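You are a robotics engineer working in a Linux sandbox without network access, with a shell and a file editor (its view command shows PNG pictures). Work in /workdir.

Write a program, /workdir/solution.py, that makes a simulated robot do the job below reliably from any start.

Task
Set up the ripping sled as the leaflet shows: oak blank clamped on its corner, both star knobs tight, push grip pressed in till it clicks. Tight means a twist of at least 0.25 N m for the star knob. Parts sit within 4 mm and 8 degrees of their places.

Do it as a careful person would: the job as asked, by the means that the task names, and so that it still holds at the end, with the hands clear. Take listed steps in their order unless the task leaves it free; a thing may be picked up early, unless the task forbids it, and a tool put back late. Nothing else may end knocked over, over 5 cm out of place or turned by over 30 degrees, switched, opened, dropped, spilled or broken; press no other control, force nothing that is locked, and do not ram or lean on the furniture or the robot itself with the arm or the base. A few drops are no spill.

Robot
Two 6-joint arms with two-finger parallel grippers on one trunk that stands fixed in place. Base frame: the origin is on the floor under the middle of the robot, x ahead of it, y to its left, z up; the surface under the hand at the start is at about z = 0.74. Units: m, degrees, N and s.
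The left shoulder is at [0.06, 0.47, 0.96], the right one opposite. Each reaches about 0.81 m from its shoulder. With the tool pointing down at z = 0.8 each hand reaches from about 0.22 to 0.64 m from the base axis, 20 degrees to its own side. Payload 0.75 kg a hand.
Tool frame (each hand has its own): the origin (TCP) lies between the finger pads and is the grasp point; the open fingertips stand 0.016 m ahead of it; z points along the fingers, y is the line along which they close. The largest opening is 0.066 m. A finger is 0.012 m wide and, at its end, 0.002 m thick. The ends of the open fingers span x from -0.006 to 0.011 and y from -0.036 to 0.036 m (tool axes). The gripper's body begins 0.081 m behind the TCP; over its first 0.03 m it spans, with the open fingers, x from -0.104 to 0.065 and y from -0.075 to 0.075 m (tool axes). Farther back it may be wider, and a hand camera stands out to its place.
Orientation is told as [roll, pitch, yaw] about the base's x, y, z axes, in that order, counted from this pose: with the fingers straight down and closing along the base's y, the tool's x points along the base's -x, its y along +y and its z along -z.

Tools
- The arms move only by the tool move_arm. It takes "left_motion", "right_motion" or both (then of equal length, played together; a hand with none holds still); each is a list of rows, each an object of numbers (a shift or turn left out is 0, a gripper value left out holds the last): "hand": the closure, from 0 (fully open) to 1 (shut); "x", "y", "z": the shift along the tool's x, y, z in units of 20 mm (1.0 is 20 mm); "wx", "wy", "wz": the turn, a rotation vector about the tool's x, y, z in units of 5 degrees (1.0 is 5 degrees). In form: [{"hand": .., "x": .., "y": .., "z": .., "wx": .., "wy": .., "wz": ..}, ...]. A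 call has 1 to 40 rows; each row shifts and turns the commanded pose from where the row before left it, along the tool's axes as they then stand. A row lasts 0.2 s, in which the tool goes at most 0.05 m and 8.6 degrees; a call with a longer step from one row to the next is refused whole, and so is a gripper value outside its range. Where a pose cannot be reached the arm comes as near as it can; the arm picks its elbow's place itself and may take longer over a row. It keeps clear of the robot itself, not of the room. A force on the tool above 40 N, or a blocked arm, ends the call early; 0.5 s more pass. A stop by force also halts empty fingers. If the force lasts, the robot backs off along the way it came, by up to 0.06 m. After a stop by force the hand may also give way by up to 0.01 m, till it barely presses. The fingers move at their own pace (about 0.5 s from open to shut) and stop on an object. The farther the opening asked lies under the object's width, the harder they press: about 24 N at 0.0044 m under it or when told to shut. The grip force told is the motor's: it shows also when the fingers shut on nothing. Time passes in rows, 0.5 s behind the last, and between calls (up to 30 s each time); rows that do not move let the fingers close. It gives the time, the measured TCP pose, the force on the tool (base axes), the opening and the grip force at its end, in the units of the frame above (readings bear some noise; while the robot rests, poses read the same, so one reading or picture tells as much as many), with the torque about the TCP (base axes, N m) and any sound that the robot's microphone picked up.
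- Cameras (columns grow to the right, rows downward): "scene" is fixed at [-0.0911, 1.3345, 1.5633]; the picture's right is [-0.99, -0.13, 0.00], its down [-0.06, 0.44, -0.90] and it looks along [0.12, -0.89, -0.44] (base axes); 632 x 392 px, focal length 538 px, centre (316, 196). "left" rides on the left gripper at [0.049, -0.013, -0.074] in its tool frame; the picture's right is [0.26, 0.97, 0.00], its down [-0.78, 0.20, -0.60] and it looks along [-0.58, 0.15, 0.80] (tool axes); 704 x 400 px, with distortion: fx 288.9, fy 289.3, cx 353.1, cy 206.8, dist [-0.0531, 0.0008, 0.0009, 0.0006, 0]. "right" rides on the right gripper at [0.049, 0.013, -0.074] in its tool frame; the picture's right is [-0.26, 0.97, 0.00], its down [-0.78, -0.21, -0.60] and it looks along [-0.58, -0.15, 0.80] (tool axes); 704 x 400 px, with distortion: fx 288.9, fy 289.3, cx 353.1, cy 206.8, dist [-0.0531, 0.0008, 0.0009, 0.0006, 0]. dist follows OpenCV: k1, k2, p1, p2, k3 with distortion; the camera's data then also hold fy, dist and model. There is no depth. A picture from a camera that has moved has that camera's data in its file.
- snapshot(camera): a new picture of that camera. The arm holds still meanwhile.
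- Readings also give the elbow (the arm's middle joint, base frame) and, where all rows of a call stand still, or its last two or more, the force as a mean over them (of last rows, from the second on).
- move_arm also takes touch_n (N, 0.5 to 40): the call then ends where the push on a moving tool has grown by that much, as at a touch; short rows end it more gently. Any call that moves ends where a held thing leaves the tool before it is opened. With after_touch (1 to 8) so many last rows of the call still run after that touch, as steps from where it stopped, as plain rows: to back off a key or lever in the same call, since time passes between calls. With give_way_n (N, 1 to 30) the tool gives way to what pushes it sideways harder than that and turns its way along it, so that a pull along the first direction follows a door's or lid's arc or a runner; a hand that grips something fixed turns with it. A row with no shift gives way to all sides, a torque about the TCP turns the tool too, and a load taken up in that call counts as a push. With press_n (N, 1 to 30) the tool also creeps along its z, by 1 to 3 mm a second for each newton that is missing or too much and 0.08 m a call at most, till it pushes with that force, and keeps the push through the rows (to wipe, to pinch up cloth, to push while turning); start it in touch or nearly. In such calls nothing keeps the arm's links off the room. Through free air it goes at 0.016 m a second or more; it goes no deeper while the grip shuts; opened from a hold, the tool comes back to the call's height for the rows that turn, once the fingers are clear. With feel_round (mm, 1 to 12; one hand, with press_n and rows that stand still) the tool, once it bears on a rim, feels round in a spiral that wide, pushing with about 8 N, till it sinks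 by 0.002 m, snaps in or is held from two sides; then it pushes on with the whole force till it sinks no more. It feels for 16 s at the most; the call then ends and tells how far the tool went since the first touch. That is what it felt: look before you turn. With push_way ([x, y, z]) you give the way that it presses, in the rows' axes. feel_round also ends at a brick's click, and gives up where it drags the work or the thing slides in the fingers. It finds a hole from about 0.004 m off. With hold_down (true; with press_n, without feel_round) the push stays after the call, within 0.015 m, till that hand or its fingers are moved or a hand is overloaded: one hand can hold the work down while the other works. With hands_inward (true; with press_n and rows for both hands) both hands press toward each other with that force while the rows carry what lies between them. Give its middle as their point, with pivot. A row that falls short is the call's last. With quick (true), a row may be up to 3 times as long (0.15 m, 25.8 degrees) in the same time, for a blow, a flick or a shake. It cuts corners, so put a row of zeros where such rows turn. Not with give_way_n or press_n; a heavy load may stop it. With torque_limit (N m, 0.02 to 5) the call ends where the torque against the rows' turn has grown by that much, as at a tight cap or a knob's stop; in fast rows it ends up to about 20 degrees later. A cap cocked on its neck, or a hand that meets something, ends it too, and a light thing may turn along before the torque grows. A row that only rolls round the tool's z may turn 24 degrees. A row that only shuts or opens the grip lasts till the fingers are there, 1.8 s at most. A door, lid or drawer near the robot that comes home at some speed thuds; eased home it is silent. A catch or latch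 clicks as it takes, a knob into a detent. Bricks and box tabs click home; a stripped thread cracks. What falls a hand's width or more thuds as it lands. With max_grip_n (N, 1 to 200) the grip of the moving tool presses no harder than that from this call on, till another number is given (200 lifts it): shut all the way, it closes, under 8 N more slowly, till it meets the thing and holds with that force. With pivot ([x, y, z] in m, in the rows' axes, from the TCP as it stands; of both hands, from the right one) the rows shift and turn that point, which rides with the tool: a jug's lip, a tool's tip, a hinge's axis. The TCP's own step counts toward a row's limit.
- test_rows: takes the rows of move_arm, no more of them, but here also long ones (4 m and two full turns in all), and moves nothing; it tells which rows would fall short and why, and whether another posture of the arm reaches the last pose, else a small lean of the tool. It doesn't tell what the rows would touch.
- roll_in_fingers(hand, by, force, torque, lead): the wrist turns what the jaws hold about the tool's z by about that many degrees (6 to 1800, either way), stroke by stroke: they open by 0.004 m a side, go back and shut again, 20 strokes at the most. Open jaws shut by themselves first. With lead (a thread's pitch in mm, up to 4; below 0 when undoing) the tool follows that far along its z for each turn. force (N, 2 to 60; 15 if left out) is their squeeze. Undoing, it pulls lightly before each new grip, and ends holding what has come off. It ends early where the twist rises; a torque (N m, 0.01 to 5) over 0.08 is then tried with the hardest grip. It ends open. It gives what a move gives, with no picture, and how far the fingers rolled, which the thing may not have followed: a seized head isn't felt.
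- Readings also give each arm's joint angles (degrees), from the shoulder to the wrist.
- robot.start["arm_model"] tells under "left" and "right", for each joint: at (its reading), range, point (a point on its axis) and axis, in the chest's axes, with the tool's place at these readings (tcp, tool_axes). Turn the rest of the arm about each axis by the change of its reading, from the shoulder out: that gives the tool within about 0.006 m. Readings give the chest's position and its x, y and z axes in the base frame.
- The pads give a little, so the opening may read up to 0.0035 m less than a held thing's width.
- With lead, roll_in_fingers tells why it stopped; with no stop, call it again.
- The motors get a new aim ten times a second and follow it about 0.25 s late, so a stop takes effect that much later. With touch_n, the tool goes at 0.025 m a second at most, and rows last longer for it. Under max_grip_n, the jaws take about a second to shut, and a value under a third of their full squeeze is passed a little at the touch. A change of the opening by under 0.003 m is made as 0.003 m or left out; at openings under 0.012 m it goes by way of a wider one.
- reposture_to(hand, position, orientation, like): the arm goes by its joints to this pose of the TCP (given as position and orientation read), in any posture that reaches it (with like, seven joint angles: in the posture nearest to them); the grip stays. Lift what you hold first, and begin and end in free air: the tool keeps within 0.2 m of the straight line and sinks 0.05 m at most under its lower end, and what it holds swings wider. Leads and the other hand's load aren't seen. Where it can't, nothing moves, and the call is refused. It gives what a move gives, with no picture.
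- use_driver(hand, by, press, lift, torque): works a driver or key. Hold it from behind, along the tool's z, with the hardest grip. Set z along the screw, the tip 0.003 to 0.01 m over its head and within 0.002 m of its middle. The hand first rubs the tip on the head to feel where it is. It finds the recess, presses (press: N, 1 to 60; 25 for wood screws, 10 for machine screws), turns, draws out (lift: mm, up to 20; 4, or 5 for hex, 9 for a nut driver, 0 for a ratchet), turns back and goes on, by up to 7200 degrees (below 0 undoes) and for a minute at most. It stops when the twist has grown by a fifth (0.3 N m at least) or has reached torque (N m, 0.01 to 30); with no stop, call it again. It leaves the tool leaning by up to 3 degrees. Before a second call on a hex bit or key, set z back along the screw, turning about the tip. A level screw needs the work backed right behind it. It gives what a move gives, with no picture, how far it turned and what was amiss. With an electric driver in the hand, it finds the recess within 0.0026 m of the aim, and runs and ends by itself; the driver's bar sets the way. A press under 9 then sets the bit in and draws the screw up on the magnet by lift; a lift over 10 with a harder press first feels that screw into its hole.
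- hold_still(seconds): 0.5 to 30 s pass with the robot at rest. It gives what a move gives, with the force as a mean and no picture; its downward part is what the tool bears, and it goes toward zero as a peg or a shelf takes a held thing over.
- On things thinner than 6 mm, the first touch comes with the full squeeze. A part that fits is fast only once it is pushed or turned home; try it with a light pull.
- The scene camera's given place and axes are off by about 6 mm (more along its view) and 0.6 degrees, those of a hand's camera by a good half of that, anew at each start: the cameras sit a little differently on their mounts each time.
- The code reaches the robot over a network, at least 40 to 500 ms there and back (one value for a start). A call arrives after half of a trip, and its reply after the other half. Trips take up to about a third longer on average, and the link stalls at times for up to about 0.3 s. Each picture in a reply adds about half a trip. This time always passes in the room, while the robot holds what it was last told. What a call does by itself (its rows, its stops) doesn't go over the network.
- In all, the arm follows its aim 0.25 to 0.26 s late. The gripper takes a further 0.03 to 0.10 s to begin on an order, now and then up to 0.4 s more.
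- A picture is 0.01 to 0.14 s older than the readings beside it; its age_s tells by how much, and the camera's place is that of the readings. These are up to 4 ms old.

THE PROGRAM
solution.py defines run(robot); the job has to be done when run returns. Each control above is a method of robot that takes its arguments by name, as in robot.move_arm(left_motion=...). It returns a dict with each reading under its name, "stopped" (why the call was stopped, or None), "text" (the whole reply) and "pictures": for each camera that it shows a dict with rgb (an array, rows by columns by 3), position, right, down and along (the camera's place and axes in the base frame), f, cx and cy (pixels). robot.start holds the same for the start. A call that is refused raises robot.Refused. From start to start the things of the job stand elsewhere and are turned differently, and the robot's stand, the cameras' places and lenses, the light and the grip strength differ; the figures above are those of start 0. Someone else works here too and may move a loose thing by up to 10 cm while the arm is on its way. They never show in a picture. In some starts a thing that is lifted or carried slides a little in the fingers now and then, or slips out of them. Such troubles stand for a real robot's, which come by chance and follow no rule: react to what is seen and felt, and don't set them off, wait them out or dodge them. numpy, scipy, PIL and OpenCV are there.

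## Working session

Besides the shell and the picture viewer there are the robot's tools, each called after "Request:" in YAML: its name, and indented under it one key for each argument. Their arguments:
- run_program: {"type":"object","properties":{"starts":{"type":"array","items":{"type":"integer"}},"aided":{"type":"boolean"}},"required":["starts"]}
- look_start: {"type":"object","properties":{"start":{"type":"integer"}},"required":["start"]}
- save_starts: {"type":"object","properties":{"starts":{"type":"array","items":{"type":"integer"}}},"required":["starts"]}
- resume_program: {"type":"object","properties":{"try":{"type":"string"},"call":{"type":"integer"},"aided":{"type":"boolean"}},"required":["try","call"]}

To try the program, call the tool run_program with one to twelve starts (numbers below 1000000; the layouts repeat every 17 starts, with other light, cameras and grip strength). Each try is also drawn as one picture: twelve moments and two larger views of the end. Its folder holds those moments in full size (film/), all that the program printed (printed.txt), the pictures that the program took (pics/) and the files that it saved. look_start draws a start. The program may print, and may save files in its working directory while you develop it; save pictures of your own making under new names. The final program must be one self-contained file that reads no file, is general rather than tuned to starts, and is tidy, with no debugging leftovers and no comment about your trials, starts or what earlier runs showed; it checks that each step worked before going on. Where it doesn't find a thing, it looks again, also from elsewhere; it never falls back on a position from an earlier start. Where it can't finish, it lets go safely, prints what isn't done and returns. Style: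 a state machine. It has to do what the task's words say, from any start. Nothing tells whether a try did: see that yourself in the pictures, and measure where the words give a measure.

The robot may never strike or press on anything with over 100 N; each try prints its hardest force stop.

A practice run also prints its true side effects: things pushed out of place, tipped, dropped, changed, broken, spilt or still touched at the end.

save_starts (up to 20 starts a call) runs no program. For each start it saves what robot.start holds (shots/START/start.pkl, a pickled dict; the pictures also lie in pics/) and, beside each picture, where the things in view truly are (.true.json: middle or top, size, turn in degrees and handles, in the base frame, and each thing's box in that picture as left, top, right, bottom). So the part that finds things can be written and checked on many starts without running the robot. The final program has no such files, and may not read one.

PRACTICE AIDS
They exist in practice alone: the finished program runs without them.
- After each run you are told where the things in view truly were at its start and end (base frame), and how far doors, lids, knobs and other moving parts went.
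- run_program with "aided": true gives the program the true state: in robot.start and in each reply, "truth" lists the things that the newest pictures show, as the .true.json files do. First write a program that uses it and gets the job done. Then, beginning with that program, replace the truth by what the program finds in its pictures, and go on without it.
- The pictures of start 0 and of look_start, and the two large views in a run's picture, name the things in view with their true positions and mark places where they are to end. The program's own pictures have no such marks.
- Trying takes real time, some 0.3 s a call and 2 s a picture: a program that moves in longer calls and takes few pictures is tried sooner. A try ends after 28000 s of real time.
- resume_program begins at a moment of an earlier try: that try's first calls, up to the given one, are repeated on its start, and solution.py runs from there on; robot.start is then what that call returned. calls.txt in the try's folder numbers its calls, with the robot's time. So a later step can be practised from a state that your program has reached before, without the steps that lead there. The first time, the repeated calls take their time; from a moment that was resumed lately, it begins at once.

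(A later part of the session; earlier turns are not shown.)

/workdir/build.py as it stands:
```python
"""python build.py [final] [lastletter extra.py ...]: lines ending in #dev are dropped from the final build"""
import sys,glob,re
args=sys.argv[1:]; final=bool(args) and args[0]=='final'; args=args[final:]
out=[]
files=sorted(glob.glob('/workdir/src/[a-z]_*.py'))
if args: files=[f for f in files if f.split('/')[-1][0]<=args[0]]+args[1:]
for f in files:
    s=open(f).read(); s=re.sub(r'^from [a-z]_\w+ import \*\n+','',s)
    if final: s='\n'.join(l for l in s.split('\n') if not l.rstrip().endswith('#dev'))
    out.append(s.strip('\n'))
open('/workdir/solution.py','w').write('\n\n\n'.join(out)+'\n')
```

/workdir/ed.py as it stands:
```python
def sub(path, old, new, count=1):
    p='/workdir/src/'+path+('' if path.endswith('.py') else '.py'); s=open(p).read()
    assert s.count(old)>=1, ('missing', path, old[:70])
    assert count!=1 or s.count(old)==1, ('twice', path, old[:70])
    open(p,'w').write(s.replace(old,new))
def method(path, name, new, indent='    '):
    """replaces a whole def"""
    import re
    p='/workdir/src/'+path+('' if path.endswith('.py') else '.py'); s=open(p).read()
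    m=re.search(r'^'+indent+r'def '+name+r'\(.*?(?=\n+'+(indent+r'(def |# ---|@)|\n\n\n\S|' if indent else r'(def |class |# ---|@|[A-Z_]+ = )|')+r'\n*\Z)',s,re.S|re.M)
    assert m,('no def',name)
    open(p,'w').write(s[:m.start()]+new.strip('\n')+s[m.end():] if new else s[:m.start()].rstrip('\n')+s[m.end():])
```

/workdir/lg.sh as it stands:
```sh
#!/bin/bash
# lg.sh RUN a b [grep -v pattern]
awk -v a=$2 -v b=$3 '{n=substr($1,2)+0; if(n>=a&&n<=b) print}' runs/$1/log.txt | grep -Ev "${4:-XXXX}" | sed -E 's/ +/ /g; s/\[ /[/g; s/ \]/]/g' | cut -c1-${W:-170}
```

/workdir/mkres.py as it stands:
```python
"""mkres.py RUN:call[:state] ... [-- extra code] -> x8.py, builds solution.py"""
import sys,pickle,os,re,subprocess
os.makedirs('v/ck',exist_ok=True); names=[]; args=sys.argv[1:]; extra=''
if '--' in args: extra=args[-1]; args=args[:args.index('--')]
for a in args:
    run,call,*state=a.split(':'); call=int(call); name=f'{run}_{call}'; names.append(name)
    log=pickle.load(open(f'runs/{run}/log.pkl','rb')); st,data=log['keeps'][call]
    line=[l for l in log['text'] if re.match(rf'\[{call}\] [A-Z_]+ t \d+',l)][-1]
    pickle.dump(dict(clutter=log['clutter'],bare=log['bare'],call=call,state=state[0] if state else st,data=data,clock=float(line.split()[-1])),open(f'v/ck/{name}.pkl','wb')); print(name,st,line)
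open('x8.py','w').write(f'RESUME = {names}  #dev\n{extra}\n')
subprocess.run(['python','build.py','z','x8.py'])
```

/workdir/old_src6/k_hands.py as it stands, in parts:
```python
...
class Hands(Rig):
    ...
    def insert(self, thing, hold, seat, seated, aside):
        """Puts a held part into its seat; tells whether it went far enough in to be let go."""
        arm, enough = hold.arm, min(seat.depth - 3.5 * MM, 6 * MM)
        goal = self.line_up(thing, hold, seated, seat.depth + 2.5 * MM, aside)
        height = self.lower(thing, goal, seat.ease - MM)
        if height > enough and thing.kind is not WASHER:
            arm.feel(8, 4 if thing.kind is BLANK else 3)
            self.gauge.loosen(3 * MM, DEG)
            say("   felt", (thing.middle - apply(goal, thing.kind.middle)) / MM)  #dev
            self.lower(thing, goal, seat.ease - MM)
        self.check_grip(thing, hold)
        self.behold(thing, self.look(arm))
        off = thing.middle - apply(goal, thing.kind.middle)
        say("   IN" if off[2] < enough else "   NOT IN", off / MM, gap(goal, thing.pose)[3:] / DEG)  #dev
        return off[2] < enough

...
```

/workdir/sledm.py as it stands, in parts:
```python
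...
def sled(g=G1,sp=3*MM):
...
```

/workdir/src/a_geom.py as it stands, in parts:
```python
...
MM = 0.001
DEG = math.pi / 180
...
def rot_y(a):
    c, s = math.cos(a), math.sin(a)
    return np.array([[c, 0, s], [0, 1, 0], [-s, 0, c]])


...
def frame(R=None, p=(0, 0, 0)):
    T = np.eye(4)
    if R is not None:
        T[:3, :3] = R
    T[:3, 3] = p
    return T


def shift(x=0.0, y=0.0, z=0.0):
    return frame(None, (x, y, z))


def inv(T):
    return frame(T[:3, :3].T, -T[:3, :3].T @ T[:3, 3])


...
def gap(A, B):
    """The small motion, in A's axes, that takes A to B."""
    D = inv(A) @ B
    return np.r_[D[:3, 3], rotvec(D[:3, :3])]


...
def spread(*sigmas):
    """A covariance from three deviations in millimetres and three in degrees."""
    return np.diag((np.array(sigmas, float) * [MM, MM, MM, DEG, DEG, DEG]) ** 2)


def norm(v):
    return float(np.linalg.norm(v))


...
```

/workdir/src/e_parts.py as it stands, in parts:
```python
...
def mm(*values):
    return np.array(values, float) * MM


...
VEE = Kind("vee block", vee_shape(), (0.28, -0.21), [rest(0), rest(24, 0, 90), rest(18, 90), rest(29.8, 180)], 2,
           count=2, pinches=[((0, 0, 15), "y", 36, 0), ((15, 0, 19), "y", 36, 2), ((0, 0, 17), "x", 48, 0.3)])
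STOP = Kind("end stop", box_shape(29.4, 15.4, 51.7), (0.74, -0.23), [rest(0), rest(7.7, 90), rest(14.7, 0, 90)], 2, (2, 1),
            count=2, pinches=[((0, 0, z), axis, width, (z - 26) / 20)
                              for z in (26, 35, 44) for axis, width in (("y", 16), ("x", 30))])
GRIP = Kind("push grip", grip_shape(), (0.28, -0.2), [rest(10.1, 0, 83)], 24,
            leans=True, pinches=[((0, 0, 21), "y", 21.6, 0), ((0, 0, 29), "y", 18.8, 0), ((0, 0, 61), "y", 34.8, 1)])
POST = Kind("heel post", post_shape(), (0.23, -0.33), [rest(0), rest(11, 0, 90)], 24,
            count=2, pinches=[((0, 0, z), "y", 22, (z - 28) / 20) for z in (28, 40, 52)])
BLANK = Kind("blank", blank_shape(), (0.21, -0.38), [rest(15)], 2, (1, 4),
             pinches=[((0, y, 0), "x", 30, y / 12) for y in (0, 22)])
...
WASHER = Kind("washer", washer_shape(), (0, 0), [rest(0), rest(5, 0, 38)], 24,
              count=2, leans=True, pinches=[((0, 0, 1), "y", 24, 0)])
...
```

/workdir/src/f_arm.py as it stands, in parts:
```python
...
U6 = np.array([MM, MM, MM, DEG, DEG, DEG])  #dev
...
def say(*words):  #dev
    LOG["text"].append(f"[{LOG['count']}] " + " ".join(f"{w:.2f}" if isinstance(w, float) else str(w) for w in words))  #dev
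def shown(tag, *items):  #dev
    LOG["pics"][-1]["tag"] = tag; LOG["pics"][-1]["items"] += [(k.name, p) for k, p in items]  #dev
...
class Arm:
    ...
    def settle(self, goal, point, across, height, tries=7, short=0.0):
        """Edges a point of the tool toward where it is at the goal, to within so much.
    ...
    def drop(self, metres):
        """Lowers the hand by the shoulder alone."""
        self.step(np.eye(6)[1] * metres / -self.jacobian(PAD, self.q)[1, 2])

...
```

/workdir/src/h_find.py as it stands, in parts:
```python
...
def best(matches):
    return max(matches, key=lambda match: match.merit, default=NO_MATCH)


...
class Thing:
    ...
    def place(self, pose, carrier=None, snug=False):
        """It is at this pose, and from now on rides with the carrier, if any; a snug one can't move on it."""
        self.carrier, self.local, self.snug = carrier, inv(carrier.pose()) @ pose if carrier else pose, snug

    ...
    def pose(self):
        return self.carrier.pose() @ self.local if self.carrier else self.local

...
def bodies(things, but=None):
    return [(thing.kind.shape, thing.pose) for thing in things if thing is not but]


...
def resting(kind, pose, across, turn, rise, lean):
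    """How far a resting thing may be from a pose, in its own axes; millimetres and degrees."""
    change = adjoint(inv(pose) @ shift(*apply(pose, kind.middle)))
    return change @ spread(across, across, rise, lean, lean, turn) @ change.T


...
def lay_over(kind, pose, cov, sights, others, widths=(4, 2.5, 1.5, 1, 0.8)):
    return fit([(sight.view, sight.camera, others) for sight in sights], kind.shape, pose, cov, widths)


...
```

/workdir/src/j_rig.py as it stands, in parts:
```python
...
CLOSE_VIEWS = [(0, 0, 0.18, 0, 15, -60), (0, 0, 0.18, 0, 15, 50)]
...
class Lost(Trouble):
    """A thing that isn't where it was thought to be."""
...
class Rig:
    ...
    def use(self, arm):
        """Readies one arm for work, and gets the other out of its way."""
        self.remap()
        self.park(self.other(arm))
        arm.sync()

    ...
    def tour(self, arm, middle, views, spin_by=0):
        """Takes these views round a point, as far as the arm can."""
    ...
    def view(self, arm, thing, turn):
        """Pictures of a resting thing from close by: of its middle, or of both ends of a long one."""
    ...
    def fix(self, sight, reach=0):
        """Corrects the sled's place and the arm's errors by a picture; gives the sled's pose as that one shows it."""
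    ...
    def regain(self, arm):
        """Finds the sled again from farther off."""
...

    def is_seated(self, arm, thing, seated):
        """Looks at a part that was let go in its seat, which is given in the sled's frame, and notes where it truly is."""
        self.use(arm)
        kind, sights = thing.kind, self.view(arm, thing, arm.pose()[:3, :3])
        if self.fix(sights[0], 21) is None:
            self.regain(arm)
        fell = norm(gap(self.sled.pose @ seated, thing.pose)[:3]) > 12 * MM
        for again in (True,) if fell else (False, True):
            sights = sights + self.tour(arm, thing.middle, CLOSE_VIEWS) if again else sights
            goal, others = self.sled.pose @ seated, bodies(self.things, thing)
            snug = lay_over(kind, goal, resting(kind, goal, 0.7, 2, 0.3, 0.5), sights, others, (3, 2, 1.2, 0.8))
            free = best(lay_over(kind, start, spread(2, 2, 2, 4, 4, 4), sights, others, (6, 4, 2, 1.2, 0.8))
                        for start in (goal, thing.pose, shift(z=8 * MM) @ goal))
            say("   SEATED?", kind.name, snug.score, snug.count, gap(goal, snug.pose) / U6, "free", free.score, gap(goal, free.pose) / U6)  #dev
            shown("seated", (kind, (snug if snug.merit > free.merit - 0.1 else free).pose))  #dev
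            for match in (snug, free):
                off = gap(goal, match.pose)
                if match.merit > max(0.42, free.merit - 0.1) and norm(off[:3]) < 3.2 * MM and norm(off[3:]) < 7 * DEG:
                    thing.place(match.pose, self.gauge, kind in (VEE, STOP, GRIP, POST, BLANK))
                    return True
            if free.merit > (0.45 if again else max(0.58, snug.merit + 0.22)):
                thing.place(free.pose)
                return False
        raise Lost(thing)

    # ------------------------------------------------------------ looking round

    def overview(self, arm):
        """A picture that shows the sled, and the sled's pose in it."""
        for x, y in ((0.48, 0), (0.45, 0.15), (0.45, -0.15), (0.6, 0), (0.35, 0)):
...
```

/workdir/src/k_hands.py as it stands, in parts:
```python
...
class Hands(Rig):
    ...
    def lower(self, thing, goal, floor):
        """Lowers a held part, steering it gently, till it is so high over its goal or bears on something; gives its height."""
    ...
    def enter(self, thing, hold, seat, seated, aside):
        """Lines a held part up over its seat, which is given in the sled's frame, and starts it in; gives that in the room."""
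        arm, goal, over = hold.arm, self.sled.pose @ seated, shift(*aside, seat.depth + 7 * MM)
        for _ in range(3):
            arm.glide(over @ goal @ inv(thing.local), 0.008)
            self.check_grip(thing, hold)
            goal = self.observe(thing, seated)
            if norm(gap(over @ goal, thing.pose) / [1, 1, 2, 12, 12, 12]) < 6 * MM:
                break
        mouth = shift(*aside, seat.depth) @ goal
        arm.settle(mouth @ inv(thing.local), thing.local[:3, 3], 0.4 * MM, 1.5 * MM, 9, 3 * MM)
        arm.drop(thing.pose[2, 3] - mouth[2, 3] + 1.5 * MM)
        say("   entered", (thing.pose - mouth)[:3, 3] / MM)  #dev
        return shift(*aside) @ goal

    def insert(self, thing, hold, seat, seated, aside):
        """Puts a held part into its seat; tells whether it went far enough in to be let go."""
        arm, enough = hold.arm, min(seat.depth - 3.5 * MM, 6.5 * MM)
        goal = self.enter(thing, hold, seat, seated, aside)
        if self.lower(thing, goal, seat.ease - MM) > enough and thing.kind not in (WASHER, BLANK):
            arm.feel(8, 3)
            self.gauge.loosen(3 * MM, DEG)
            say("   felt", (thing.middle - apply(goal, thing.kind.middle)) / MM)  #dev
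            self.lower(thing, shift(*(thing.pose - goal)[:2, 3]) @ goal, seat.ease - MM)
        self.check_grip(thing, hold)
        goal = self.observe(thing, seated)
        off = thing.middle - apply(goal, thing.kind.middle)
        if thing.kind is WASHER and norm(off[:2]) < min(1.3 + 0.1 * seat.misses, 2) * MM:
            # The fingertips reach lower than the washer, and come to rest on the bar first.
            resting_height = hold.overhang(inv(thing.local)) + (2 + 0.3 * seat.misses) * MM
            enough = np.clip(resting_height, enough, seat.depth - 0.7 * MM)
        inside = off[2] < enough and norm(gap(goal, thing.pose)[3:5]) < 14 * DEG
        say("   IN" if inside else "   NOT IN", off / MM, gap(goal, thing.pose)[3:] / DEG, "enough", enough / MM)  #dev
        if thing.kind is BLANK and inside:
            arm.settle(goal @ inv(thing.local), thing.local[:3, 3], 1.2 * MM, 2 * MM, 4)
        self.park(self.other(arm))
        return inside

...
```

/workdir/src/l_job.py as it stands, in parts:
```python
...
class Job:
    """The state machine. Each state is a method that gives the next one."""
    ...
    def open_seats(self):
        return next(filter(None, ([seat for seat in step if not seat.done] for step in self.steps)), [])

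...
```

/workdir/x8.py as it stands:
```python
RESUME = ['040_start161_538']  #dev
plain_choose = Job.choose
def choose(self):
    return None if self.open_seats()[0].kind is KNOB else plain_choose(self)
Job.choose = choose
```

```bash
cd /workdir; cat > /tmp/e.py <<'EOF'
import sys; sys.path.insert(0,'/workdir')
from ed import *
sub('k_hands','''        mouth = shift(*aside, seat.depth) @ goal
        arm.settle(mouth @ inv(thing.local), thing.local[:3, 3], 0.4 * MM, 1.5 * MM, 9, 3 * MM)
        arm.drop(thing.pose[2, 3] - mouth[2, 3] + 1.5 * MM)
        say("   entered", (thing.pose - mouth)[:3, 3] / MM)  #dev
        return shift(*aside) @ goal
''','''        self.dip(thing, shift(*aside, seat.depth) @ goal)
        return shift(*aside) @ goal

    def dip(self, thing, mouth):
        """Brings a held part to just over the mouth of its seat, and dips it in."""
        arm = thing.carrier
        arm.settle(mouth @ inv(thing.local), thing.local[:3, 3], 0.4 * MM, 1.5 * MM, 9, 3 * MM)
        arm.drop(thing.pose[2, 3] - mouth[2, 3] + 1.5 * MM)
        say("   entered", (thing.pose - mouth)[:3, 3] / MM)  #dev
''')
sub('k_hands','''        if self.lower(thing, goal, seat.ease - MM) > enough and thing.kind not in (WASHER, BLANK):
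''','''        height = self.lower(thing, goal, seat.ease - MM)
        for _ in range(2):
            if height > seat.depth - 2.5 * MM and norm((thing.pose - goal)[:2, 3]) > 0.9 * MM:
                say("   REDIP")  #dev
                self.dip(thing, shift(z=height + MM) @ goal)
                height = self.lower(thing, goal, seat.ease - MM)
        if height > enough and thing.kind not in (WASHER, BLANK):
''')
method('j_rig','is_seated','''    def is_seated(self, arm, thing, seated):
        """Looks at a part that was let go in its seat, which is given in the sled's frame, and notes where it truly is."""
        def near(pose, metres):
            off = gap(self.sled.pose @ seated, pose)
            return norm(off[:3]) < metres and norm(off[3:]) < 7 * DEG

        self.use(arm)
        kind, sights = thing.kind, self.view(arm, thing, arm.pose()[:3, :3])
        if self.fix(sights[0], 21) is None:
            self.regain(arm)
        # From straight above, an end stop that leans in its pocket looks much like one that stands.
        for again in (False, True) if near(thing.pose, 10 * MM) and kind is not STOP else (True,):
            sights = sights + self.tour(arm, thing.middle, CLOSE_VIEWS) if again else sights
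            goal, others = self.sled.pose @ seated, bodies(self.things, thing)
            snug = lay_over(kind, goal, resting(kind, goal, 0.7, 2, 0.3, 0.5), sights, others, (3, 2, 1.2, 0.8))
            free = best(lay_over(kind, start, spread(2, 2, 2, 4, 4, 4), sights, others, (6, 4, 2, 1.2, 0.8))
                        for start in (goal, thing.pose, shift(z=8 * MM) @ goal))
            say("   SEATED?", kind.name, snug.score, snug.count, gap(goal, snug.pose) / U6, "free", free.score, gap(goal, free.pose) / U6)  #dev
            shown("seated", (kind, (snug if snug.merit > free.merit - 0.1 else free).pose))  #dev
            least = max(0.42, free.merit - (0.1 if again or near(free.pose, 5 * MM) else 0.02))
            for match in (snug, free):
                if match.merit > least and near(match.pose, 3.2 * MM):
                    thing.place(match.pose, self.gauge, kind in (VEE, STOP, GRIP, POST, BLANK))
                    return True
            if free.merit > (0.45 if again else max(0.58, snug.merit + 0.22)):
                thing.place(free.pose)
                return False
        raise Lost(thing)
''')
EOF
./py /tmp/e.py; cat > x9c.txt <<'EOF'
plain_choose = Job.choose
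def choose(self):
    return None if self.open_seats()[0].kind is GRIP else plain_choose(self)
Job.choose = choose
EOF
./py mkres.py 040_start161:221 040_start159:212 -- "$(cat x9c.txt)"; ./py lint.py; grep -n "end stop" runs/0[2-4]*/log.txt | grep "SEATED" | awk '$6>300' | cut -c1-200
```

```text
040_start161_221 check [221] CHECK t 391
040_start159_212 carry [212] CARRY t 420
unused ['os', 'persistent_load', 'persistent_id', 'rebuild']
unknown attrs ['BINS', 'CELL', 'FAR', 'LAYER', 'LIFT', 'MOST_SEARCHES', 'MOST_STATES', 'MOST_STOPS', 'MOST_TROUBLES', 'SCATTER', 'X', '__dict__']
long lines []
runs/023_start0/log.txt:206:[287]    SEATED? end stop 0.26 386 [ 0.3  0.3  0.1 -0.1 -0.3 -2.3] free 0.36 [10.8  0.9  1.7 -0.4  6.7 -2. ]
runs/023_start3/log.txt:166:[231]    SEATED? end stop 0.34 393 [ 0.2 -0.9  0.   0.2  0.3 -1. ] free 0.34 [-0.1 -0.1  5.5  1.4  2.  -2.3]
runs/023_start3/log.txt:188:[270]    SEATED? end stop 0.43 348 [ 1.2  0.7  0.1 -0.1 -0.7 -0.9] free 0.52 [ 2.1  0.8 -7.4 -0.5 -2.3 -1.6]
runs/023_start5/log.txt:135:[181]    SEATED? end stop 0.38 429 [-0.2 -0.4 -0.1  0.8  0.3 -4.3] free 0.63 [-0.8  0.4 12.3  5.7  7.3 -1.4]
runs/025_start25/log.txt:215:[266]    SEATED? end stop 0.66 413 [ 0.9 -0.1 -0.   0.4 -0.5 -0.7] free 0.68 [ 1.1 -0.  -0.1  0.6 -0.8 -0.5]
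runs/025_start26/log.txt:202:[331]    SEATED? end stop 0.72 356 [-0.  -0.2 -0.4 -0.7  0.3 -0.9] free 0.77 [-0.6 -1.2 -0.7 -1.8  0.8 -0.6]
runs/026_start139/log.txt:206:[279]    SEATED? end stop 0.41 466 [ 0.6  0.8  0.   0.   0.3 -0.8] free 0.70 [-0.5 -1.1  5.7 -2.1 10.5 -0.4]
runs/026_start139/log.txt:249:[337]    SEATED? end stop 0.58 411 [ 0.4 -0.4 -0.4 -0.5 -0.4 -0.5] free 0.60 [ 0.7  0.2 -0.8  0.1 -0.7 -0.7]
runs/029_start146/log.txt:181:[228]    SEATED? end stop 0.39 439 [-1.  -0.8 -0.  -0.7 -0.8 -0.4] free 0.67 [ 1.5  0.   4.1  0.8 -9.1  0. ]
runs/040_start159/log.txt:259:[341]    SEATED? end stop 0.30 412 [ 0.7  0.2 -0.   0.9 -0.2  1.5] free 0.31 [ 1.6  0.6 -3.5  1.5 -2.8  1. ]
runs/040_start163/log.txt:150:[194]    SEATED? end stop 0.62 353 [ 0.8  0.1 -0.2  0.4 -0.1 -0.2] free 0.63 [ 0.5  1.  -0.3  1.5  0.2 -0.4]
```

Request:
resume_program:
  try: "040_start161"
  call: 221

```text
start 161: the program ran to its end; ended at 470 s after 50 calls; force stops 0; side effects: none; picture: runs/042_start161/film.png
truly, at the start (base frame, m): vee block middle [0.434, 0.411, 0.755], turned 19.0 degrees; end stop middle [0.367, 0.327, 0.766], turned 134.0 degrees; heel post middle [0.601, -0.192, 0.777], turned 114.0 degrees; clamp bar middle [0.649, 0.124, 0.748], turned 146.0 degrees; washer middle [0.322, -0.26, 0.753], turned -90.0 degrees; vee block middle [0.311, 0.269, 0.755], turned 109.0 degrees; end stop middle [0.57, 0.364, 0.766], turned 124.0 degrees; heel post middle [0.658, -0.217, 0.777], turned 37.0 degrees; clamp bar middle [0.545, 0.269, 0.748], turned 176.0 degrees; washer middle [0.381, -0.261, 0.753], turned -94.0 degrees; short oak blank middle [0.327, 0.04, 0.755], turned -98.0 degrees; star knob middle [0.376, -0.179, 0.751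], turned 146.0 degrees; star knob middle [0.327, -0.315, 0.751], turned -1.0 degrees; push grip middle [0.496, -0.306, 0.759], turned -80.0 degrees; ripping sled middle [0.492, 0.025, 0.79], turned -90.0 degrees; rubber ring middle [0.538, 0.432, 0.744], turned -90.0 degrees
truly, at the end (base frame, m): vee block middle [0.46, -0.045, 0.768], turned -90.0 degrees; end stop middle [0.46, 0.154, 0.773], turned -89.0 degrees; heel post middle [0.601, -0.192, 0.777], turned 114.0 degrees; clamp bar middle [0.449, 0.296, 0.748], turned -1.0 degrees; vee block middle [0.46, 0.095, 0.768], turned -90.0 degrees; end stop middle [0.461, -0.104, 0.773], turned -90.0 degrees; heel post middle [0.658, -0.217, 0.777], turned 37.0 degrees; clamp bar middle [0.545, 0.269, 0.748], turned 176.0 degrees; washer middle [0.381, -0.261, 0.753], turned -94.0 degrees; short oak blank middle [0.327, 0.04, 0.755], turned -98.0 degrees; star knob middle [0.327, -0.315, 0.751], turned -1.0 degrees; push grip middle [0.496, -0.306, 0.759], turned -80.0 degrees; rubber ring middle [0.538, 0.432, 0.744], turned -90.0 degrees; rubber ring middle [0.538, 0.5, 0.744], turned -90.0 degrees; rubber ring middle [0.538, 0.568, 0.744], turned -90.0 degrees; rubber ring middle [0.602, 0.432, 0.744], turned -90.0 degrees
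Not done: push grip, heel post, heel post, blank, clamp bar, clamp bar, washer, washer, star knob, star knob (the end stop isn't in its seat)
[228] TROUBLE the end stop isn't in its seat 
[271] END cpu 4 t 470
```

Request:
resume_program:
  try: "040_start159"
  call: 212

```text
start 159: the program ran to its end; ended at 472 s after 29 calls; force stops 0; side effects: none; picture: runs/043_start159/film.png
truly, at the start (base frame, m): vee block middle [0.378, 0.324, 0.755], turned -131.0 degrees; end stop middle [0.394, 0.247, 0.766], turned 39.0 degrees; heel post middle [0.351, -0.091, 0.777], turned 126.0 degrees; clamp bar middle [0.499, 0.379, 0.748], turned 43.0 degrees; washer middle [0.329, -0.159, 0.753], turned -88.0 degrees; vee block middle [0.399, 0.474, 0.755], turned 52.0 degrees; end stop middle [0.691, 0.221, 0.766], turned -140.0 degrees; heel post middle [0.625, -0.156, 0.777], turned 156.0 degrees; clamp bar middle [0.606, 0.103, 0.748], turned -14.0 degrees; washer middle [0.374, -0.16, 0.753], turned -90.0 degrees; short oak blank middle [0.334, 0.091, 0.755], turned 111.0 degrees; star knob middle [0.418, -0.077, 0.751], turned -86.0 degrees; star knob middle [0.619, -0.078, 0.751], turned 4.0 degrees; push grip middle [0.463, -0.205, 0.76], turned -44.0 degrees; ripping sled middle [0.492, 0.125, 0.79], turned -90.0 degrees; rubber ring middle [0.538, 0.532, 0.744], turned -90.0 degrees
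truly, at the end (base frame, m): vee block middle [0.46, 0.055, 0.768], turned 90.0 degrees; end stop middle [0.46, 0.254, 0.773], turned 91.0 degrees; heel post middle [0.351, -0.091, 0.777], turned 126.0 degrees; clamp bar middle [0.499, 0.379, 0.748], turned 43.0 degrees; vee block middle [0.46, 0.195, 0.768], turned 90.0 degrees; end stop middle [0.461, -0.004, 0.773], turned -90.0 degrees; heel post middle [0.625, -0.156, 0.777], turned 156.0 degrees; clamp bar middle [0.606, 0.103, 0.748], turned -14.0 degrees; washer middle [0.374, -0.16, 0.753], turned -90.0 degrees; short oak blank middle [0.334, 0.091, 0.755], turned 111.0 degrees; star knob middle [0.418, -0.077, 0.751], turned -86.0 degrees; star knob middle [0.619, -0.078, 0.751], turned 4.0 degrees; push grip middle [0.463, -0.205, 0.76], turned -44.0 degrees; rubber ring middle [0.538, 0.532, 0.744], turned -90.0 degrees; rubber ring middle [0.602, 0.532, 0.744], turned -90.0 degrees
Not done: push grip, heel post, heel post, blank, clamp bar, clamp bar, washer, washer, star knob, star knob (None)
[241] END cpu 2 t 472
```

```bash
cd /workdir; W=170 ./lg.sh 042_start161 221 300 "askew" | head -70; W=170 ./lg.sh 043_start159 212 300; python build.py
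```

```text
[221] RESUMED 221 391.00 391.10
[221] CHECK t 0
[224] sled 0.86 415 [-0.1 -0. -0.1 -0. -0.1 0.1]
[228] SEATED? end stop 0.42 464 [-0.1 0.1 0.1 -0. 0. -2.7] free 0.70 [-7.6 -0.3 9.3 0. 36.9 -0.]
[228] TROUBLE the end stop isn't in its seat 
[228] RECOVER t 404
[230] CHOOSE t 406
[230] PLAN end stop [456.6 -99.1 777.] right tilt 13 > 24 pad [0. 0. 26.] cost 0.78 to [464.6 -99.4 747.]
[230] FETCH t 406
[233] locate end stop 0.79 0.69 131 [-1.1 -0.6 4.7 0.9 0.2 1.3]
[236] locate end stop 0.68 0.62 295 [2. -0.2 -6.5 -1.6 -0.2 -1.5]
[240] settled [-0.4 -0.1 -0.1 0. -0.3 0.4] 3
[241] grip 15.20 of 16.00 tool moved [-2. -0.2 -0.2 0.1 0.1 0.]
[242] CARRY t 425
[244] behold end stop 0.85 89 [-2. 0.1 -1. -0.7 -1. -0.3] [0.85, 0.82, 0.66, 0.88]
[244] sled 0.86 413 [0.4 0.6 0.1 -0. 0. -0.1]
[244] INSERT t 431
[246] behold end stop 0.87 88 [-0.1 -0. -0.1 0.1 -0. -0.1] [0.87, 0.87, 0.73, 0.68]
[246] sled 0.84 222 [0.4 -0.5 0.2 -0. -0. -0.]
[255] settled [-0.2 -0.7 0.2 -0.4 0.1 -0.3] 8
[256] entered [0.1 0.1 -0.5]
[257] lower [-0.2 -0.1 8.5] [0.4 0.1 -0.2] [0.1 0.8 -0.2 -0.1 -0. -0.1]
[258] lower [-0. 0.1 5.2] [0.4 -0. -0.1] [0.1 0.9 -0.2 -0.1 -0.2 0.3]
[259] lower [-0.2 0.2 0.6] [0.4 -0. -0.1] [0. 0.8 -0.1 -0.1 -0.1 0.2]
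[260] behold end stop 0.83 81 [0. 0.1 -0.1 -0.3 0.1 0.] [0.83, 0.83, 0.62, 0.61]
[260] sled 0.82 144 [-0.2 0.1 0.2 -0. 0. 0.1]
[260] IN [-0.1 -0.2 0.6] [0.1 -0.1 -0.3] enough 6.50
[263] CHECK t 452
[266] sled 0.84 426 [-0.1 0.1 0.1 0. -0. 0.1]
[270] SEATED? end stop 0.72 414 [-0. -0.6 0.4 -0.8 0.1 -0.3] free 0.73 [-0.1 -0.8 0.7 -0.9 0.2 -0.5]
[270] TICK t 466
[270] DONE end stop
[270] CHOOSE t 466
[271] END cpu 4 t 470
[212] RESUMED 212 420.00 419.80
[212] CARRY t 0
[215] behold end stop 0.89 90 [-0.3 0. -0.1 0.4 -1.1 0.3] [0.89, 0.89, 0.81, 0.67]
[215] sled 0.89 199 [0.1 -0.2 -0.3 -0.1 0. 0.]
[215] INSERT t 431
[217] behold end stop 0.83 90 [-0.4 -0.1 0.1 0.2 -0.8 -0.2] [0.83, 0.83, 0.83, 0.74]
[217] sled 0.90 95 [-0.1 0. -0.3 0. 0. -0.]
[225] settled [-0. -0.2 0. -0.3 -0.1 -0.1] 8
[226] entered [-0.7 -0.4 -0.9]
[227] lower [-1.4 0.4 8.3] [-0.7 -0.5 0.3] [0.1 0.7 0.1 -0.2 -0.3 0.4]
[228] lower [-1.1 0.5 3.3] [-0.8 -0.4 0.1] [-0. 0.6 0.3 -0.2 -0.5 0.6]
[229] lower [0.4 -0.3 -0.7] [-0.3 0.1 0.1] [-0.1 0.7 0.2 0.4 -0.1 -0.]
[230] behold end stop 0.82 91 [0.4 0. -0.4 0.4 -1.3 0.3] [0.82, 0.82, 0.74, 0.74]
[230] sled 0.87 99 [0.5 0.1 -0.4 -0. 0. -0.]
[230] IN [-0. -0.4 0.] [-0.8 -1.2 0.] enough 6.50
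[233] CHECK t 453
[236] sled 0.86 196 [-0.5 0.1 -0.4 0. -0. -0.]
[240] SEATED? end stop 0.70 461 [-0.6 0.5 -0.4 -0.2 0.5 0.1] free 0.73 [-0.7 1. -0.7 0.3 0.6 -0.]
[240] TICK t 467
[240] DONE end stop
[240] CHOOSE t 467
[241] END cpu 2 t 472
```

```bash
cd /workdir; cat > /tmp/e.py <<'EOF'
import sys; sys.path.insert(0,'/workdir')
from ed import *
sub('j_rig','''            free = best(lay_over(kind, start, spread(2, 2, 2, 4, 4, 4), sights, others, (6, 4, 2, 1.2, 0.8))
                        for start in (goal, thing.pose, shift(z=8 * MM) @ goal))
''','''            leaning = [goal @ frame(rot_y(a * DEG), mm(-a / 5, 0, 3 + abs(a) / 7)) for a in (-35, -10, 10, 35)]
            free = best(lay_over(kind, start, spread(2, 2, 2, 4, 4, 4), sights, others, (6, 4, 2, 1.2, 0.8))
                        for start in [goal, thing.pose, shift(z=8 * MM) @ goal] + leaning * (kind in (VEE, STOP)))
''')
EOF
./py /tmp/e.py; python build.py; ./py lint.py
```

```text
unused ['persistent_load', 'os', 'persistent_id', 'rebuild']
unknown attrs ['BINS', 'CELL', 'FAR', 'LAYER', 'LIFT', 'MOST_SEARCHES', 'MOST_STATES', 'MOST_STOPS', 'MOST_TROUBLES', 'SCATTER', 'X', '__dict__']
long lines []
```

Request:
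run_program:
  starts: [165,166,167,168,169,170]

```text
start 165: the program ran to its end; ended at 1659 s after 1044 calls; force stops 0; side effects: none; picture: runs/044_start165/film.png
truly, at the start (base frame, m): vee block middle [0.307, 0.307, 0.755], turned 157.0 degrees; end stop middle [0.347, 0.059, 0.766], turned -4.0 degrees; heel post middle [0.392, -0.247, 0.777], turned 31.0 degrees; clamp bar middle [0.574, 0.101, 0.748], turned 157.0 degrees; washer middle [0.267, -0.214, 0.753], turned -91.0 degrees; vee block middle [0.323, 0.477, 0.755], turned -152.0 degrees; end stop middle [0.376, 0.289, 0.766], turned -164.0 degrees; heel post middle [0.574, -0.028, 0.777], turned 115.0 degrees; clamp bar middle [0.556, 0.372, 0.748], turned -55.0 degrees; washer middle [0.331, -0.208, 0.753], turned -86.0 degrees; short oak blank middle [0.291, 0.107, 0.755], turned -88.0 degrees; star knob middle [0.279, -0.085, 0.751], turned -94.0 degrees; star knob middle [0.311, -0.147, 0.751], turned -70.0 degrees; push grip middle [0.621, -0.215, 0.755], turned -47.0 degrees; ripping sled middle [0.442, 0.075, 0.79], turned -90.0 degrees; rubber ring middle [0.488, 0.482, 0.744], turned -90.0 degrees
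truly, at the end (base frame, m): heel post middle [0.478, 0.008, 0.785], turned -74.0 degrees; clamp bar middle [0.44, 0.008, 0.818], turned -91.0 degrees; vee block middle [0.404, 0.148, 0.768], turned 89.0 degrees; end stop middle [0.404, 0.207, 0.773], turned -91.0 degrees; heel post middle [0.479, 0.147, 0.785], turned 54.0 degrees; clamp bar middle [0.441, 0.147, 0.818], turned -90.0 degrees; short oak blank middle [0.403, 0.078, 0.79], turned -91.0 degrees; star knob middle [0.446, 0.148, 0.84], turned -160.0 degrees; rubber ring middle [0.488, 0.482, 0.744], turned -90.0 degrees; rubber ring middle [0.488, 0.55, 0.744], turned -90.0 degrees; rubber ring middle [0.488, 0.618, 0.744], turned -90.0 degrees; walnut socket knob middle [0.615, 0.482, 0.757], turned -79.0 degrees; ash socket knob middle [0.615, 0.55, 0.757], turned -90.0 degrees; padauk socket knob middle [0.615, 0.618, 0.757], turned -68.0 degrees
The sled is set up.
[171]    SLID end stop 0.64 130 [-2.5  0.1 -4.3 -0.6  1.2 -0.8] [0.42, 0.64, 0.6, 0.62]
[304]    SLID heel post 0.74 155 [-4.3 -1.5 -2.5  2.4 -9.7  1.5] [0.61, 0.61, 0.74, 0.64]
[382]    SLID blank 0.84 176 [ 5.8 -0.5 -1.8 -0.7 -0.5  0.3] [0.72, 0.72, 0.78, 0.84]
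[697]    TWIST 0.09 after 49.00 in all 2049.25
[723]    TWIST 0.56 after 27.60 in all 2243.85
[948]    TWIST 0.10 after 49.21 in all 1950.32
[984]    TWIST 0.08 after 49.69 in all 2070.03
[1021]    TWIST 0.52 after 21.49 in all 2216.35
[1040]    TWIST 0.59 after 10.50 in all 2254.35
[1044] END cpu 107 t 1659

start 166: the program ran to its end; ended at 1746 s after 1097 calls; force stops 0; side effects: none; picture: runs/044_start166/film.png
truly, at the start (base frame, m): vee block middle [0.365, 0.221, 0.755], turned 60.0 degrees; end stop middle [0.618, 0.229, 0.766], turned -177.0 degrees; heel post middle [0.677, -0.384, 0.777], turned 162.0 degrees; clamp bar middle [0.509, 0.225, 0.748], turned 10.0 degrees; washer middle [0.322, -0.36, 0.753], turned -90.0 degrees; vee block middle [0.443, 0.153, 0.755], turned 101.0 degrees; end stop middle [0.347, 0.152, 0.766], turned 114.0 degrees; heel post middle [0.526, -0.292, 0.777], turned 163.0 degrees; clamp bar middle [0.638, -0.083, 0.748], turned 16.0 degrees; washer middle [0.378, -0.36, 0.753], turned -90.0 degrees; short oak blank middle [0.346, -0.169, 0.755], turned -102.0 degrees; star knob middle [0.336, -0.415, 0.751], turned 113.0 degrees; star knob middle [0.652, -0.314, 0.751], turned 56.0 degrees; push grip middle [0.651, -0.238, 0.755], turned -139.0 degrees; ripping sled middle [0.492, -0.075, 0.79], turned -90.0 degrees; rubber ring middle [0.538, 0.332, 0.744], turned -90.0 degrees
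truly, at the end (base frame, m): vee block middle [0.455, -0.151, 0.768], turned -89.0 degrees; end stop middle [0.453, 0.048, 0.773], turned 91.0 degrees; heel post middle [0.529, -0.01, 0.785], turned 119.0 degrees; clamp bar middle [0.491, -0.011, 0.818], turned -88.0 degrees; vee block middle [0.453, -0.012, 0.768], turned 91.0 degrees; end stop middle [0.457, -0.211, 0.773], turned 91.0 degrees; heel post middle [0.531, -0.15, 0.785], turned -139.0 degrees; clamp bar middle [0.493, -0.151, 0.818], turned -89.0 degrees; washer middle [0.497, -0.151, 0.827], turned -77.0 degrees; short oak blank middle [0.454, -0.083, 0.79], turned -89.0 degrees; star knob middle [0.498, -0.151, 0.84], turned 25.0 degrees; star knob middle [0.495, -0.011, 0.84], turned 68.0 degrees; push grip middle [0.524, -0.08, 0.787], turned 154.0 degrees
The sled is set up.
[739]    TWIST 0.54 after 8.10 in all 2204.09
[1044]    TWIST 0.11 after 49.51 in all 2113.24
[1077]    TWIST 0.54 after 39.66 in all 2217.45
[1093]    TWIST 0.56 after 11.29 in all 2215.37
[1097] END cpu 108 t 1746

start 167: the program ran to its end; ended at 2063 s after 1215 calls; force stops 0; side effects: none; picture: runs/044_start167/film.png
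truly, at the start (base frame, m): vee block middle [0.328, 0.41, 0.755], turned 152.0 degrees; end stop middle [0.393, 0.001, 0.766], turned 3.0 degrees; heel post middle [0.285, 0.012, 0.777], turned -85.0 degrees; clamp bar middle [0.628, 0.088, 0.748], turned 2.0 degrees; washer middle [0.322, -0.26, 0.753], turned -90.0 degrees; vee block middle [0.487, 0.302, 0.755], turned 115.0 degrees; end stop middle [0.406, 0.301, 0.766], turned -177.0 degrees; heel post middle [0.448, -0.186, 0.777], turned -110.0 degrees; clamp bar middle [0.716, 0.315, 0.748], turned 141.0 degrees; washer middle [0.366, -0.262, 0.753], turned -89.0 degrees; short oak blank middle [0.341, -0.026, 0.755], turned -94.0 degrees; star knob middle [0.559, -0.186, 0.751], turned -74.0 degrees; star knob middle [0.665, -0.277, 0.751], turned 133.0 degrees; push grip middle [0.619, -0.162, 0.755], turned 157.0 degrees; ripping sled middle [0.492, 0.025, 0.79], turned -90.0 degrees; rubber ring middle [0.538, 0.432, 0.744], turned -90.0 degrees
truly, at the end (base frame, m): vee block middle [0.458, -0.046, 0.768], turned -89.0 degrees; end stop middle [0.459, -0.105, 0.773], turned -89.0 degrees; heel post middle [0.53, 0.096, 0.785], turned 126.0 degrees; clamp bar middle [0.493, 0.095, 0.818], turned -88.0 degrees; vee block middle [0.455, 0.093, 0.768], turned 91.0 degrees; end stop middle [0.453, 0.153, 0.773], turned -89.0 degrees; heel post middle [0.533, -0.044, 0.785], turned -95.0 degrees; clamp bar middle [0.495, -0.046, 0.818], turned -87.0 degrees; washer middle [0.497, 0.094, 0.827], turned 4.0 degrees; short oak blank middle [0.457, 0.023, 0.79], turned -89.0 degrees; star knob middle [0.5, -0.045, 0.84], turned -85.0 degrees; star knob middle [0.497, 0.095, 0.84], turned 116.0 degrees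; push grip middle [0.526, 0.026, 0.787], turned -171.0 degrees; rubber ring middle [0.538, 0.432, 0.744], turned -90.0 degrees; rubber ring middle [0.538, 0.5, 0.744], turned -90.0 degrees; rubber ring middle [0.538, 0.568, 0.744], turned -90.0 degrees
The sled is set up.
[554] TROUBLE stopped in row 5 (right hand): the held thing left the tool; the commanded pose is now the measured one 
[905]    TWIST 0.10 after 49.15 in all 2170.16
[928]    TWIST 0.54 after 20.76 in all 2293.36
[1154]    TWIST 0.09 after 47.41 in all 1926.43
[1192]    TWIST 0.51 after 21.07 in all 2214.55
[1211]    TWIST 0.52 after 5.24 in all 2298.60
[1215] END cpu 148 t 2063

start 168: the program ran to its end; ended at 1719 s after 1043 calls; force stops 0; side effects: none; picture: runs/044_start168/film.png
truly, at the start (base frame, m): vee block middle [0.563, 0.194, 0.755], turned -11.0 degrees; end stop middle [0.345, 0.157, 0.766], turned -142.0 degrees; heel post middle [0.643, -0.189, 0.777], turned -75.0 degrees; clamp bar middle [0.377, 0.302, 0.748], turned 11.0 degrees; washer middle [0.327, -0.309, 0.753], turned -100.0 degrees; vee block middle [0.402, 0.398, 0.755], turned 143.0 degrees; end stop middle [0.476, 0.192, 0.766], turned -163.0 degrees; heel post middle [0.625, -0.05, 0.777], turned -76.0 degrees; clamp bar middle [0.642, 0.066, 0.748], turned -135.0 degrees; washer middle [0.378, -0.31, 0.753], turned -90.0 degrees; short oak blank middle [0.334, -0.039, 0.755], turned 77.0 degrees; star knob middle [0.327, -0.232, 0.751], turned 15.0 degrees; star knob middle [0.518, -0.241, 0.751], turned 125.0 degrees; push grip middle [0.691, -0.336, 0.755], turned -13.0 degrees; ripping sled middle [0.492, -0.025, 0.79], turned -90.0 degrees
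truly, at the end (base frame, m): end stop middle [0.455, -0.15, 0.773], turned -88.0 degrees; heel post middle [0.528, -0.089, 0.785], turned -74.0 degrees; clamp bar middle [0.485, 0.049, 0.818], turned -89.0 degrees; vee block middle [0.452, -0.092, 0.768], turned 92.0 degrees; end stop middle [0.445, 0.107, 0.773], turned -88.0 degrees; heel post middle [0.523, 0.051, 0.785], turned 60.0 degrees; clamp bar middle [0.49, -0.09, 0.818], turned -87.0 degrees; washer middle [0.489, 0.049, 0.827], turned 74.0 degrees; short oak blank middle [0.45, -0.022, 0.79], turned -88.0 degrees; star knob middle [0.489, 0.05, 0.84], turned -117.0 degrees; star knob middle [0.494, -0.09, 0.84], turned 113.0 degrees; push grip middle [0.52, -0.019, 0.787], turned 139.0 degrees; rubber ring middle [0.538, 0.45, 0.744], turned -90.0 degrees; rubber ring middle [0.538, 0.518, 0.744], turned -90.0 degrees; rubber ring middle [0.538, 0.382, 0.744], turned -90.0 degrees; ash socket knob middle [0.665, 0.45, 0.757], turned -90.0 degrees
The sled is set up.
[747]    TWIST 0.53 after 11.75 in all 2213.16
[975]    TWIST 0.10 after 49.47 in all 1912.41
[1017]    TWIST 0.63 after 5.39 in all 2222.03
[1039]    TWIST 0.56 after 15.05 in all 2228.21
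[1043] END cpu 111 t 1718

start 169: the program ran to its end; ended at 1731 s after 1116 calls; force stops 0; side effects: none; picture: runs/044_start169/film.png
truly, at the start (base frame, m): vee block middle [0.637, 0.079, 0.755], turned -40.0 degrees; end stop middle [0.493, 0.224, 0.766], turned -128.0 degrees; heel post middle [0.436, -0.181, 0.777], turned 45.0 degrees; clamp bar middle [0.406, 0.46, 0.748], turned -128.0 degrees; washer middle [0.322, -0.26, 0.753], turned -90.0 degrees; vee block middle [0.331, 0.308, 0.755], turned 76.0 degrees; end stop middle [0.573, 0.261, 0.766], turned -158.0 degrees; heel post middle [0.654, -0.1, 0.777], turned -176.0 degrees; clamp bar middle [0.484, 0.316, 0.748], turned -26.0 degrees; washer middle [0.383, -0.258, 0.753], turned -92.0 degrees; short oak blank middle [0.328, 0.039, 0.755], turned -74.0 degrees; star knob middle [0.335, -0.154, 0.751], turned -50.0 degrees; star knob middle [0.599, -0.169, 0.751], turned 20.0 degrees; push grip middle [0.596, -0.296, 0.755], turned -45.0 degrees; ripping sled middle [0.492, 0.025, 0.79], turned -90.0 degrees; rubber ring middle [0.538, 0.432, 0.744], turned -90.0 degrees
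truly, at the end (base frame, m): end stop middle [0.453, 0.156, 0.773], turned -88.0 degrees; heel post middle [0.53, 0.099, 0.785], turned -133.0 degrees; clamp bar middle [0.495, -0.041, 0.818], turned -89.0 degrees; washer middle [0.497, 0.098, 0.827], turned 96.0 degrees; vee block middle [0.455, 0.097, 0.768], turned 91.0 degrees; end stop middle [0.459, -0.101, 0.773], turned 91.0 degrees; heel post middle [0.533, -0.041, 0.785], turned 170.0 degrees; clamp bar middle [0.493, 0.098, 0.818], turned -88.0 degrees; short oak blank middle [0.457, 0.027, 0.79], turned -89.0 degrees; star knob middle [0.497, 0.098, 0.84], turned -64.0 degrees; star knob middle [0.5, -0.042, 0.84], turned 36.0 degrees; push grip middle [0.526, 0.029, 0.787], turned -153.0 degrees; rubber ring middle [0.538, 0.432, 0.744], turned -90.0 degrees; rubber ring middle [0.538, 0.5, 0.744], turned -90.0 degrees; rubber ring middle [0.538, 0.568, 0.744], turned -90.0 degrees; rubber ring middle [0.602, 0.432, 0.744], turned -90.0 degrees
The sled is set up.
[857]    TWIST 0.52 after 21.23 in all 2306.18
[1054]    TWIST 0.09 after 48.95 in all 1927.39
[1090]    TWIST 0.50 after 20.53 in all 2221.11
[1112]    TWIST 0.52 after 27.94 in all 2334.12
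[1116] END cpu 117 t 1731

start 170: the program ran to its end; ended at 1867 s after 1033 calls; force stops 0; side effects: none; picture: runs/044_start170/film.png
truly, at the start (base frame, m): vee block middle [0.355, 0.306, 0.755], turned 127.0 degrees; end stop middle [0.27, 0.108, 0.766], turned -84.0 degrees; heel post middle [0.305, -0.371, 0.777], turned 108.0 degrees; clamp bar middle [0.601, 0.106, 0.748], turned 57.0 degrees; washer middle [0.272, -0.31, 0.753], turned -90.0 degrees; vee block middle [0.407, 0.209, 0.755], turned 29.0 degrees; end stop middle [0.309, 0.393, 0.766], turned -140.0 degrees; heel post middle [0.547, -0.241, 0.777], turned -81.0 degrees; clamp bar middle [0.59, 0.21, 0.748], turned -169.0 degrees; washer middle [0.328, -0.31, 0.753], turned -90.0 degrees; short oak blank middle [0.328, -0.056, 0.755], turned -88.0 degrees; star knob middle [0.494, -0.236, 0.751], turned -93.0 degrees; star knob middle [0.608, -0.155, 0.751], turned 36.0 degrees; push grip middle [0.364, -0.303, 0.755], turned 150.0 degrees; ripping sled middle [0.442, -0.025, 0.79], turned -90.0 degrees; rubber ring middle [0.488, 0.382, 0.744], turned -90.0 degrees
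truly, at the end (base frame, m): vee block middle [0.406, -0.096, 0.768], turned -90.0 degrees; end stop middle [0.406, -0.155, 0.773], turned -90.0 degrees; heel post middle [0.482, 0.044, 0.785], turned -11.0 degrees; clamp bar middle [0.444, -0.096, 0.818], turned -90.0 degrees; vee block middle [0.406, 0.044, 0.768], turned 90.0 degrees; end stop middle [0.406, 0.103, 0.773], turned -89.0 degrees; heel post middle [0.482, -0.096, 0.785], turned -9.0 degrees; clamp bar middle [0.444, 0.044, 0.818], turned -89.0 degrees; short oak blank middle [0.406, -0.027, 0.79], turned -90.0 degrees; star knob middle [0.448, -0.096, 0.84], turned 144.0 degrees; star knob middle [0.448, 0.044, 0.84], turned 72.0 degrees; rubber ring middle [0.552, 0.45, 0.744], turned -90.0 degrees; rubber ring middle [0.552, 0.382, 0.744], turned -90.0 degrees; ash socket knob middle [0.615, 0.45, 0.757], turned -90.0 degrees; padauk socket knob middle [0.615, 0.518, 0.757], turned -68.0 degrees; walnut socket knob middle [0.615, 0.382, 0.757], turned -79.0 degrees
The sled is set up.
[256]    NOT IN [ 3.3 -0.6 12.5] [ 0.3 13.1 -1.6] enough 6.50
[327]    NOT IN [ 3.   2.1 10.7] [ 1.1 -3.3  0.4] enough 6.50
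[828]    TWIST 0.55 after 28.47 in all 2239.51
[1010]    TWIST 0.54 after 26.06 in all 2234.14
[1029]    TWIST 0.58 after 4.90 in all 2244.40
[1033] END cpu 112 t 1866
```

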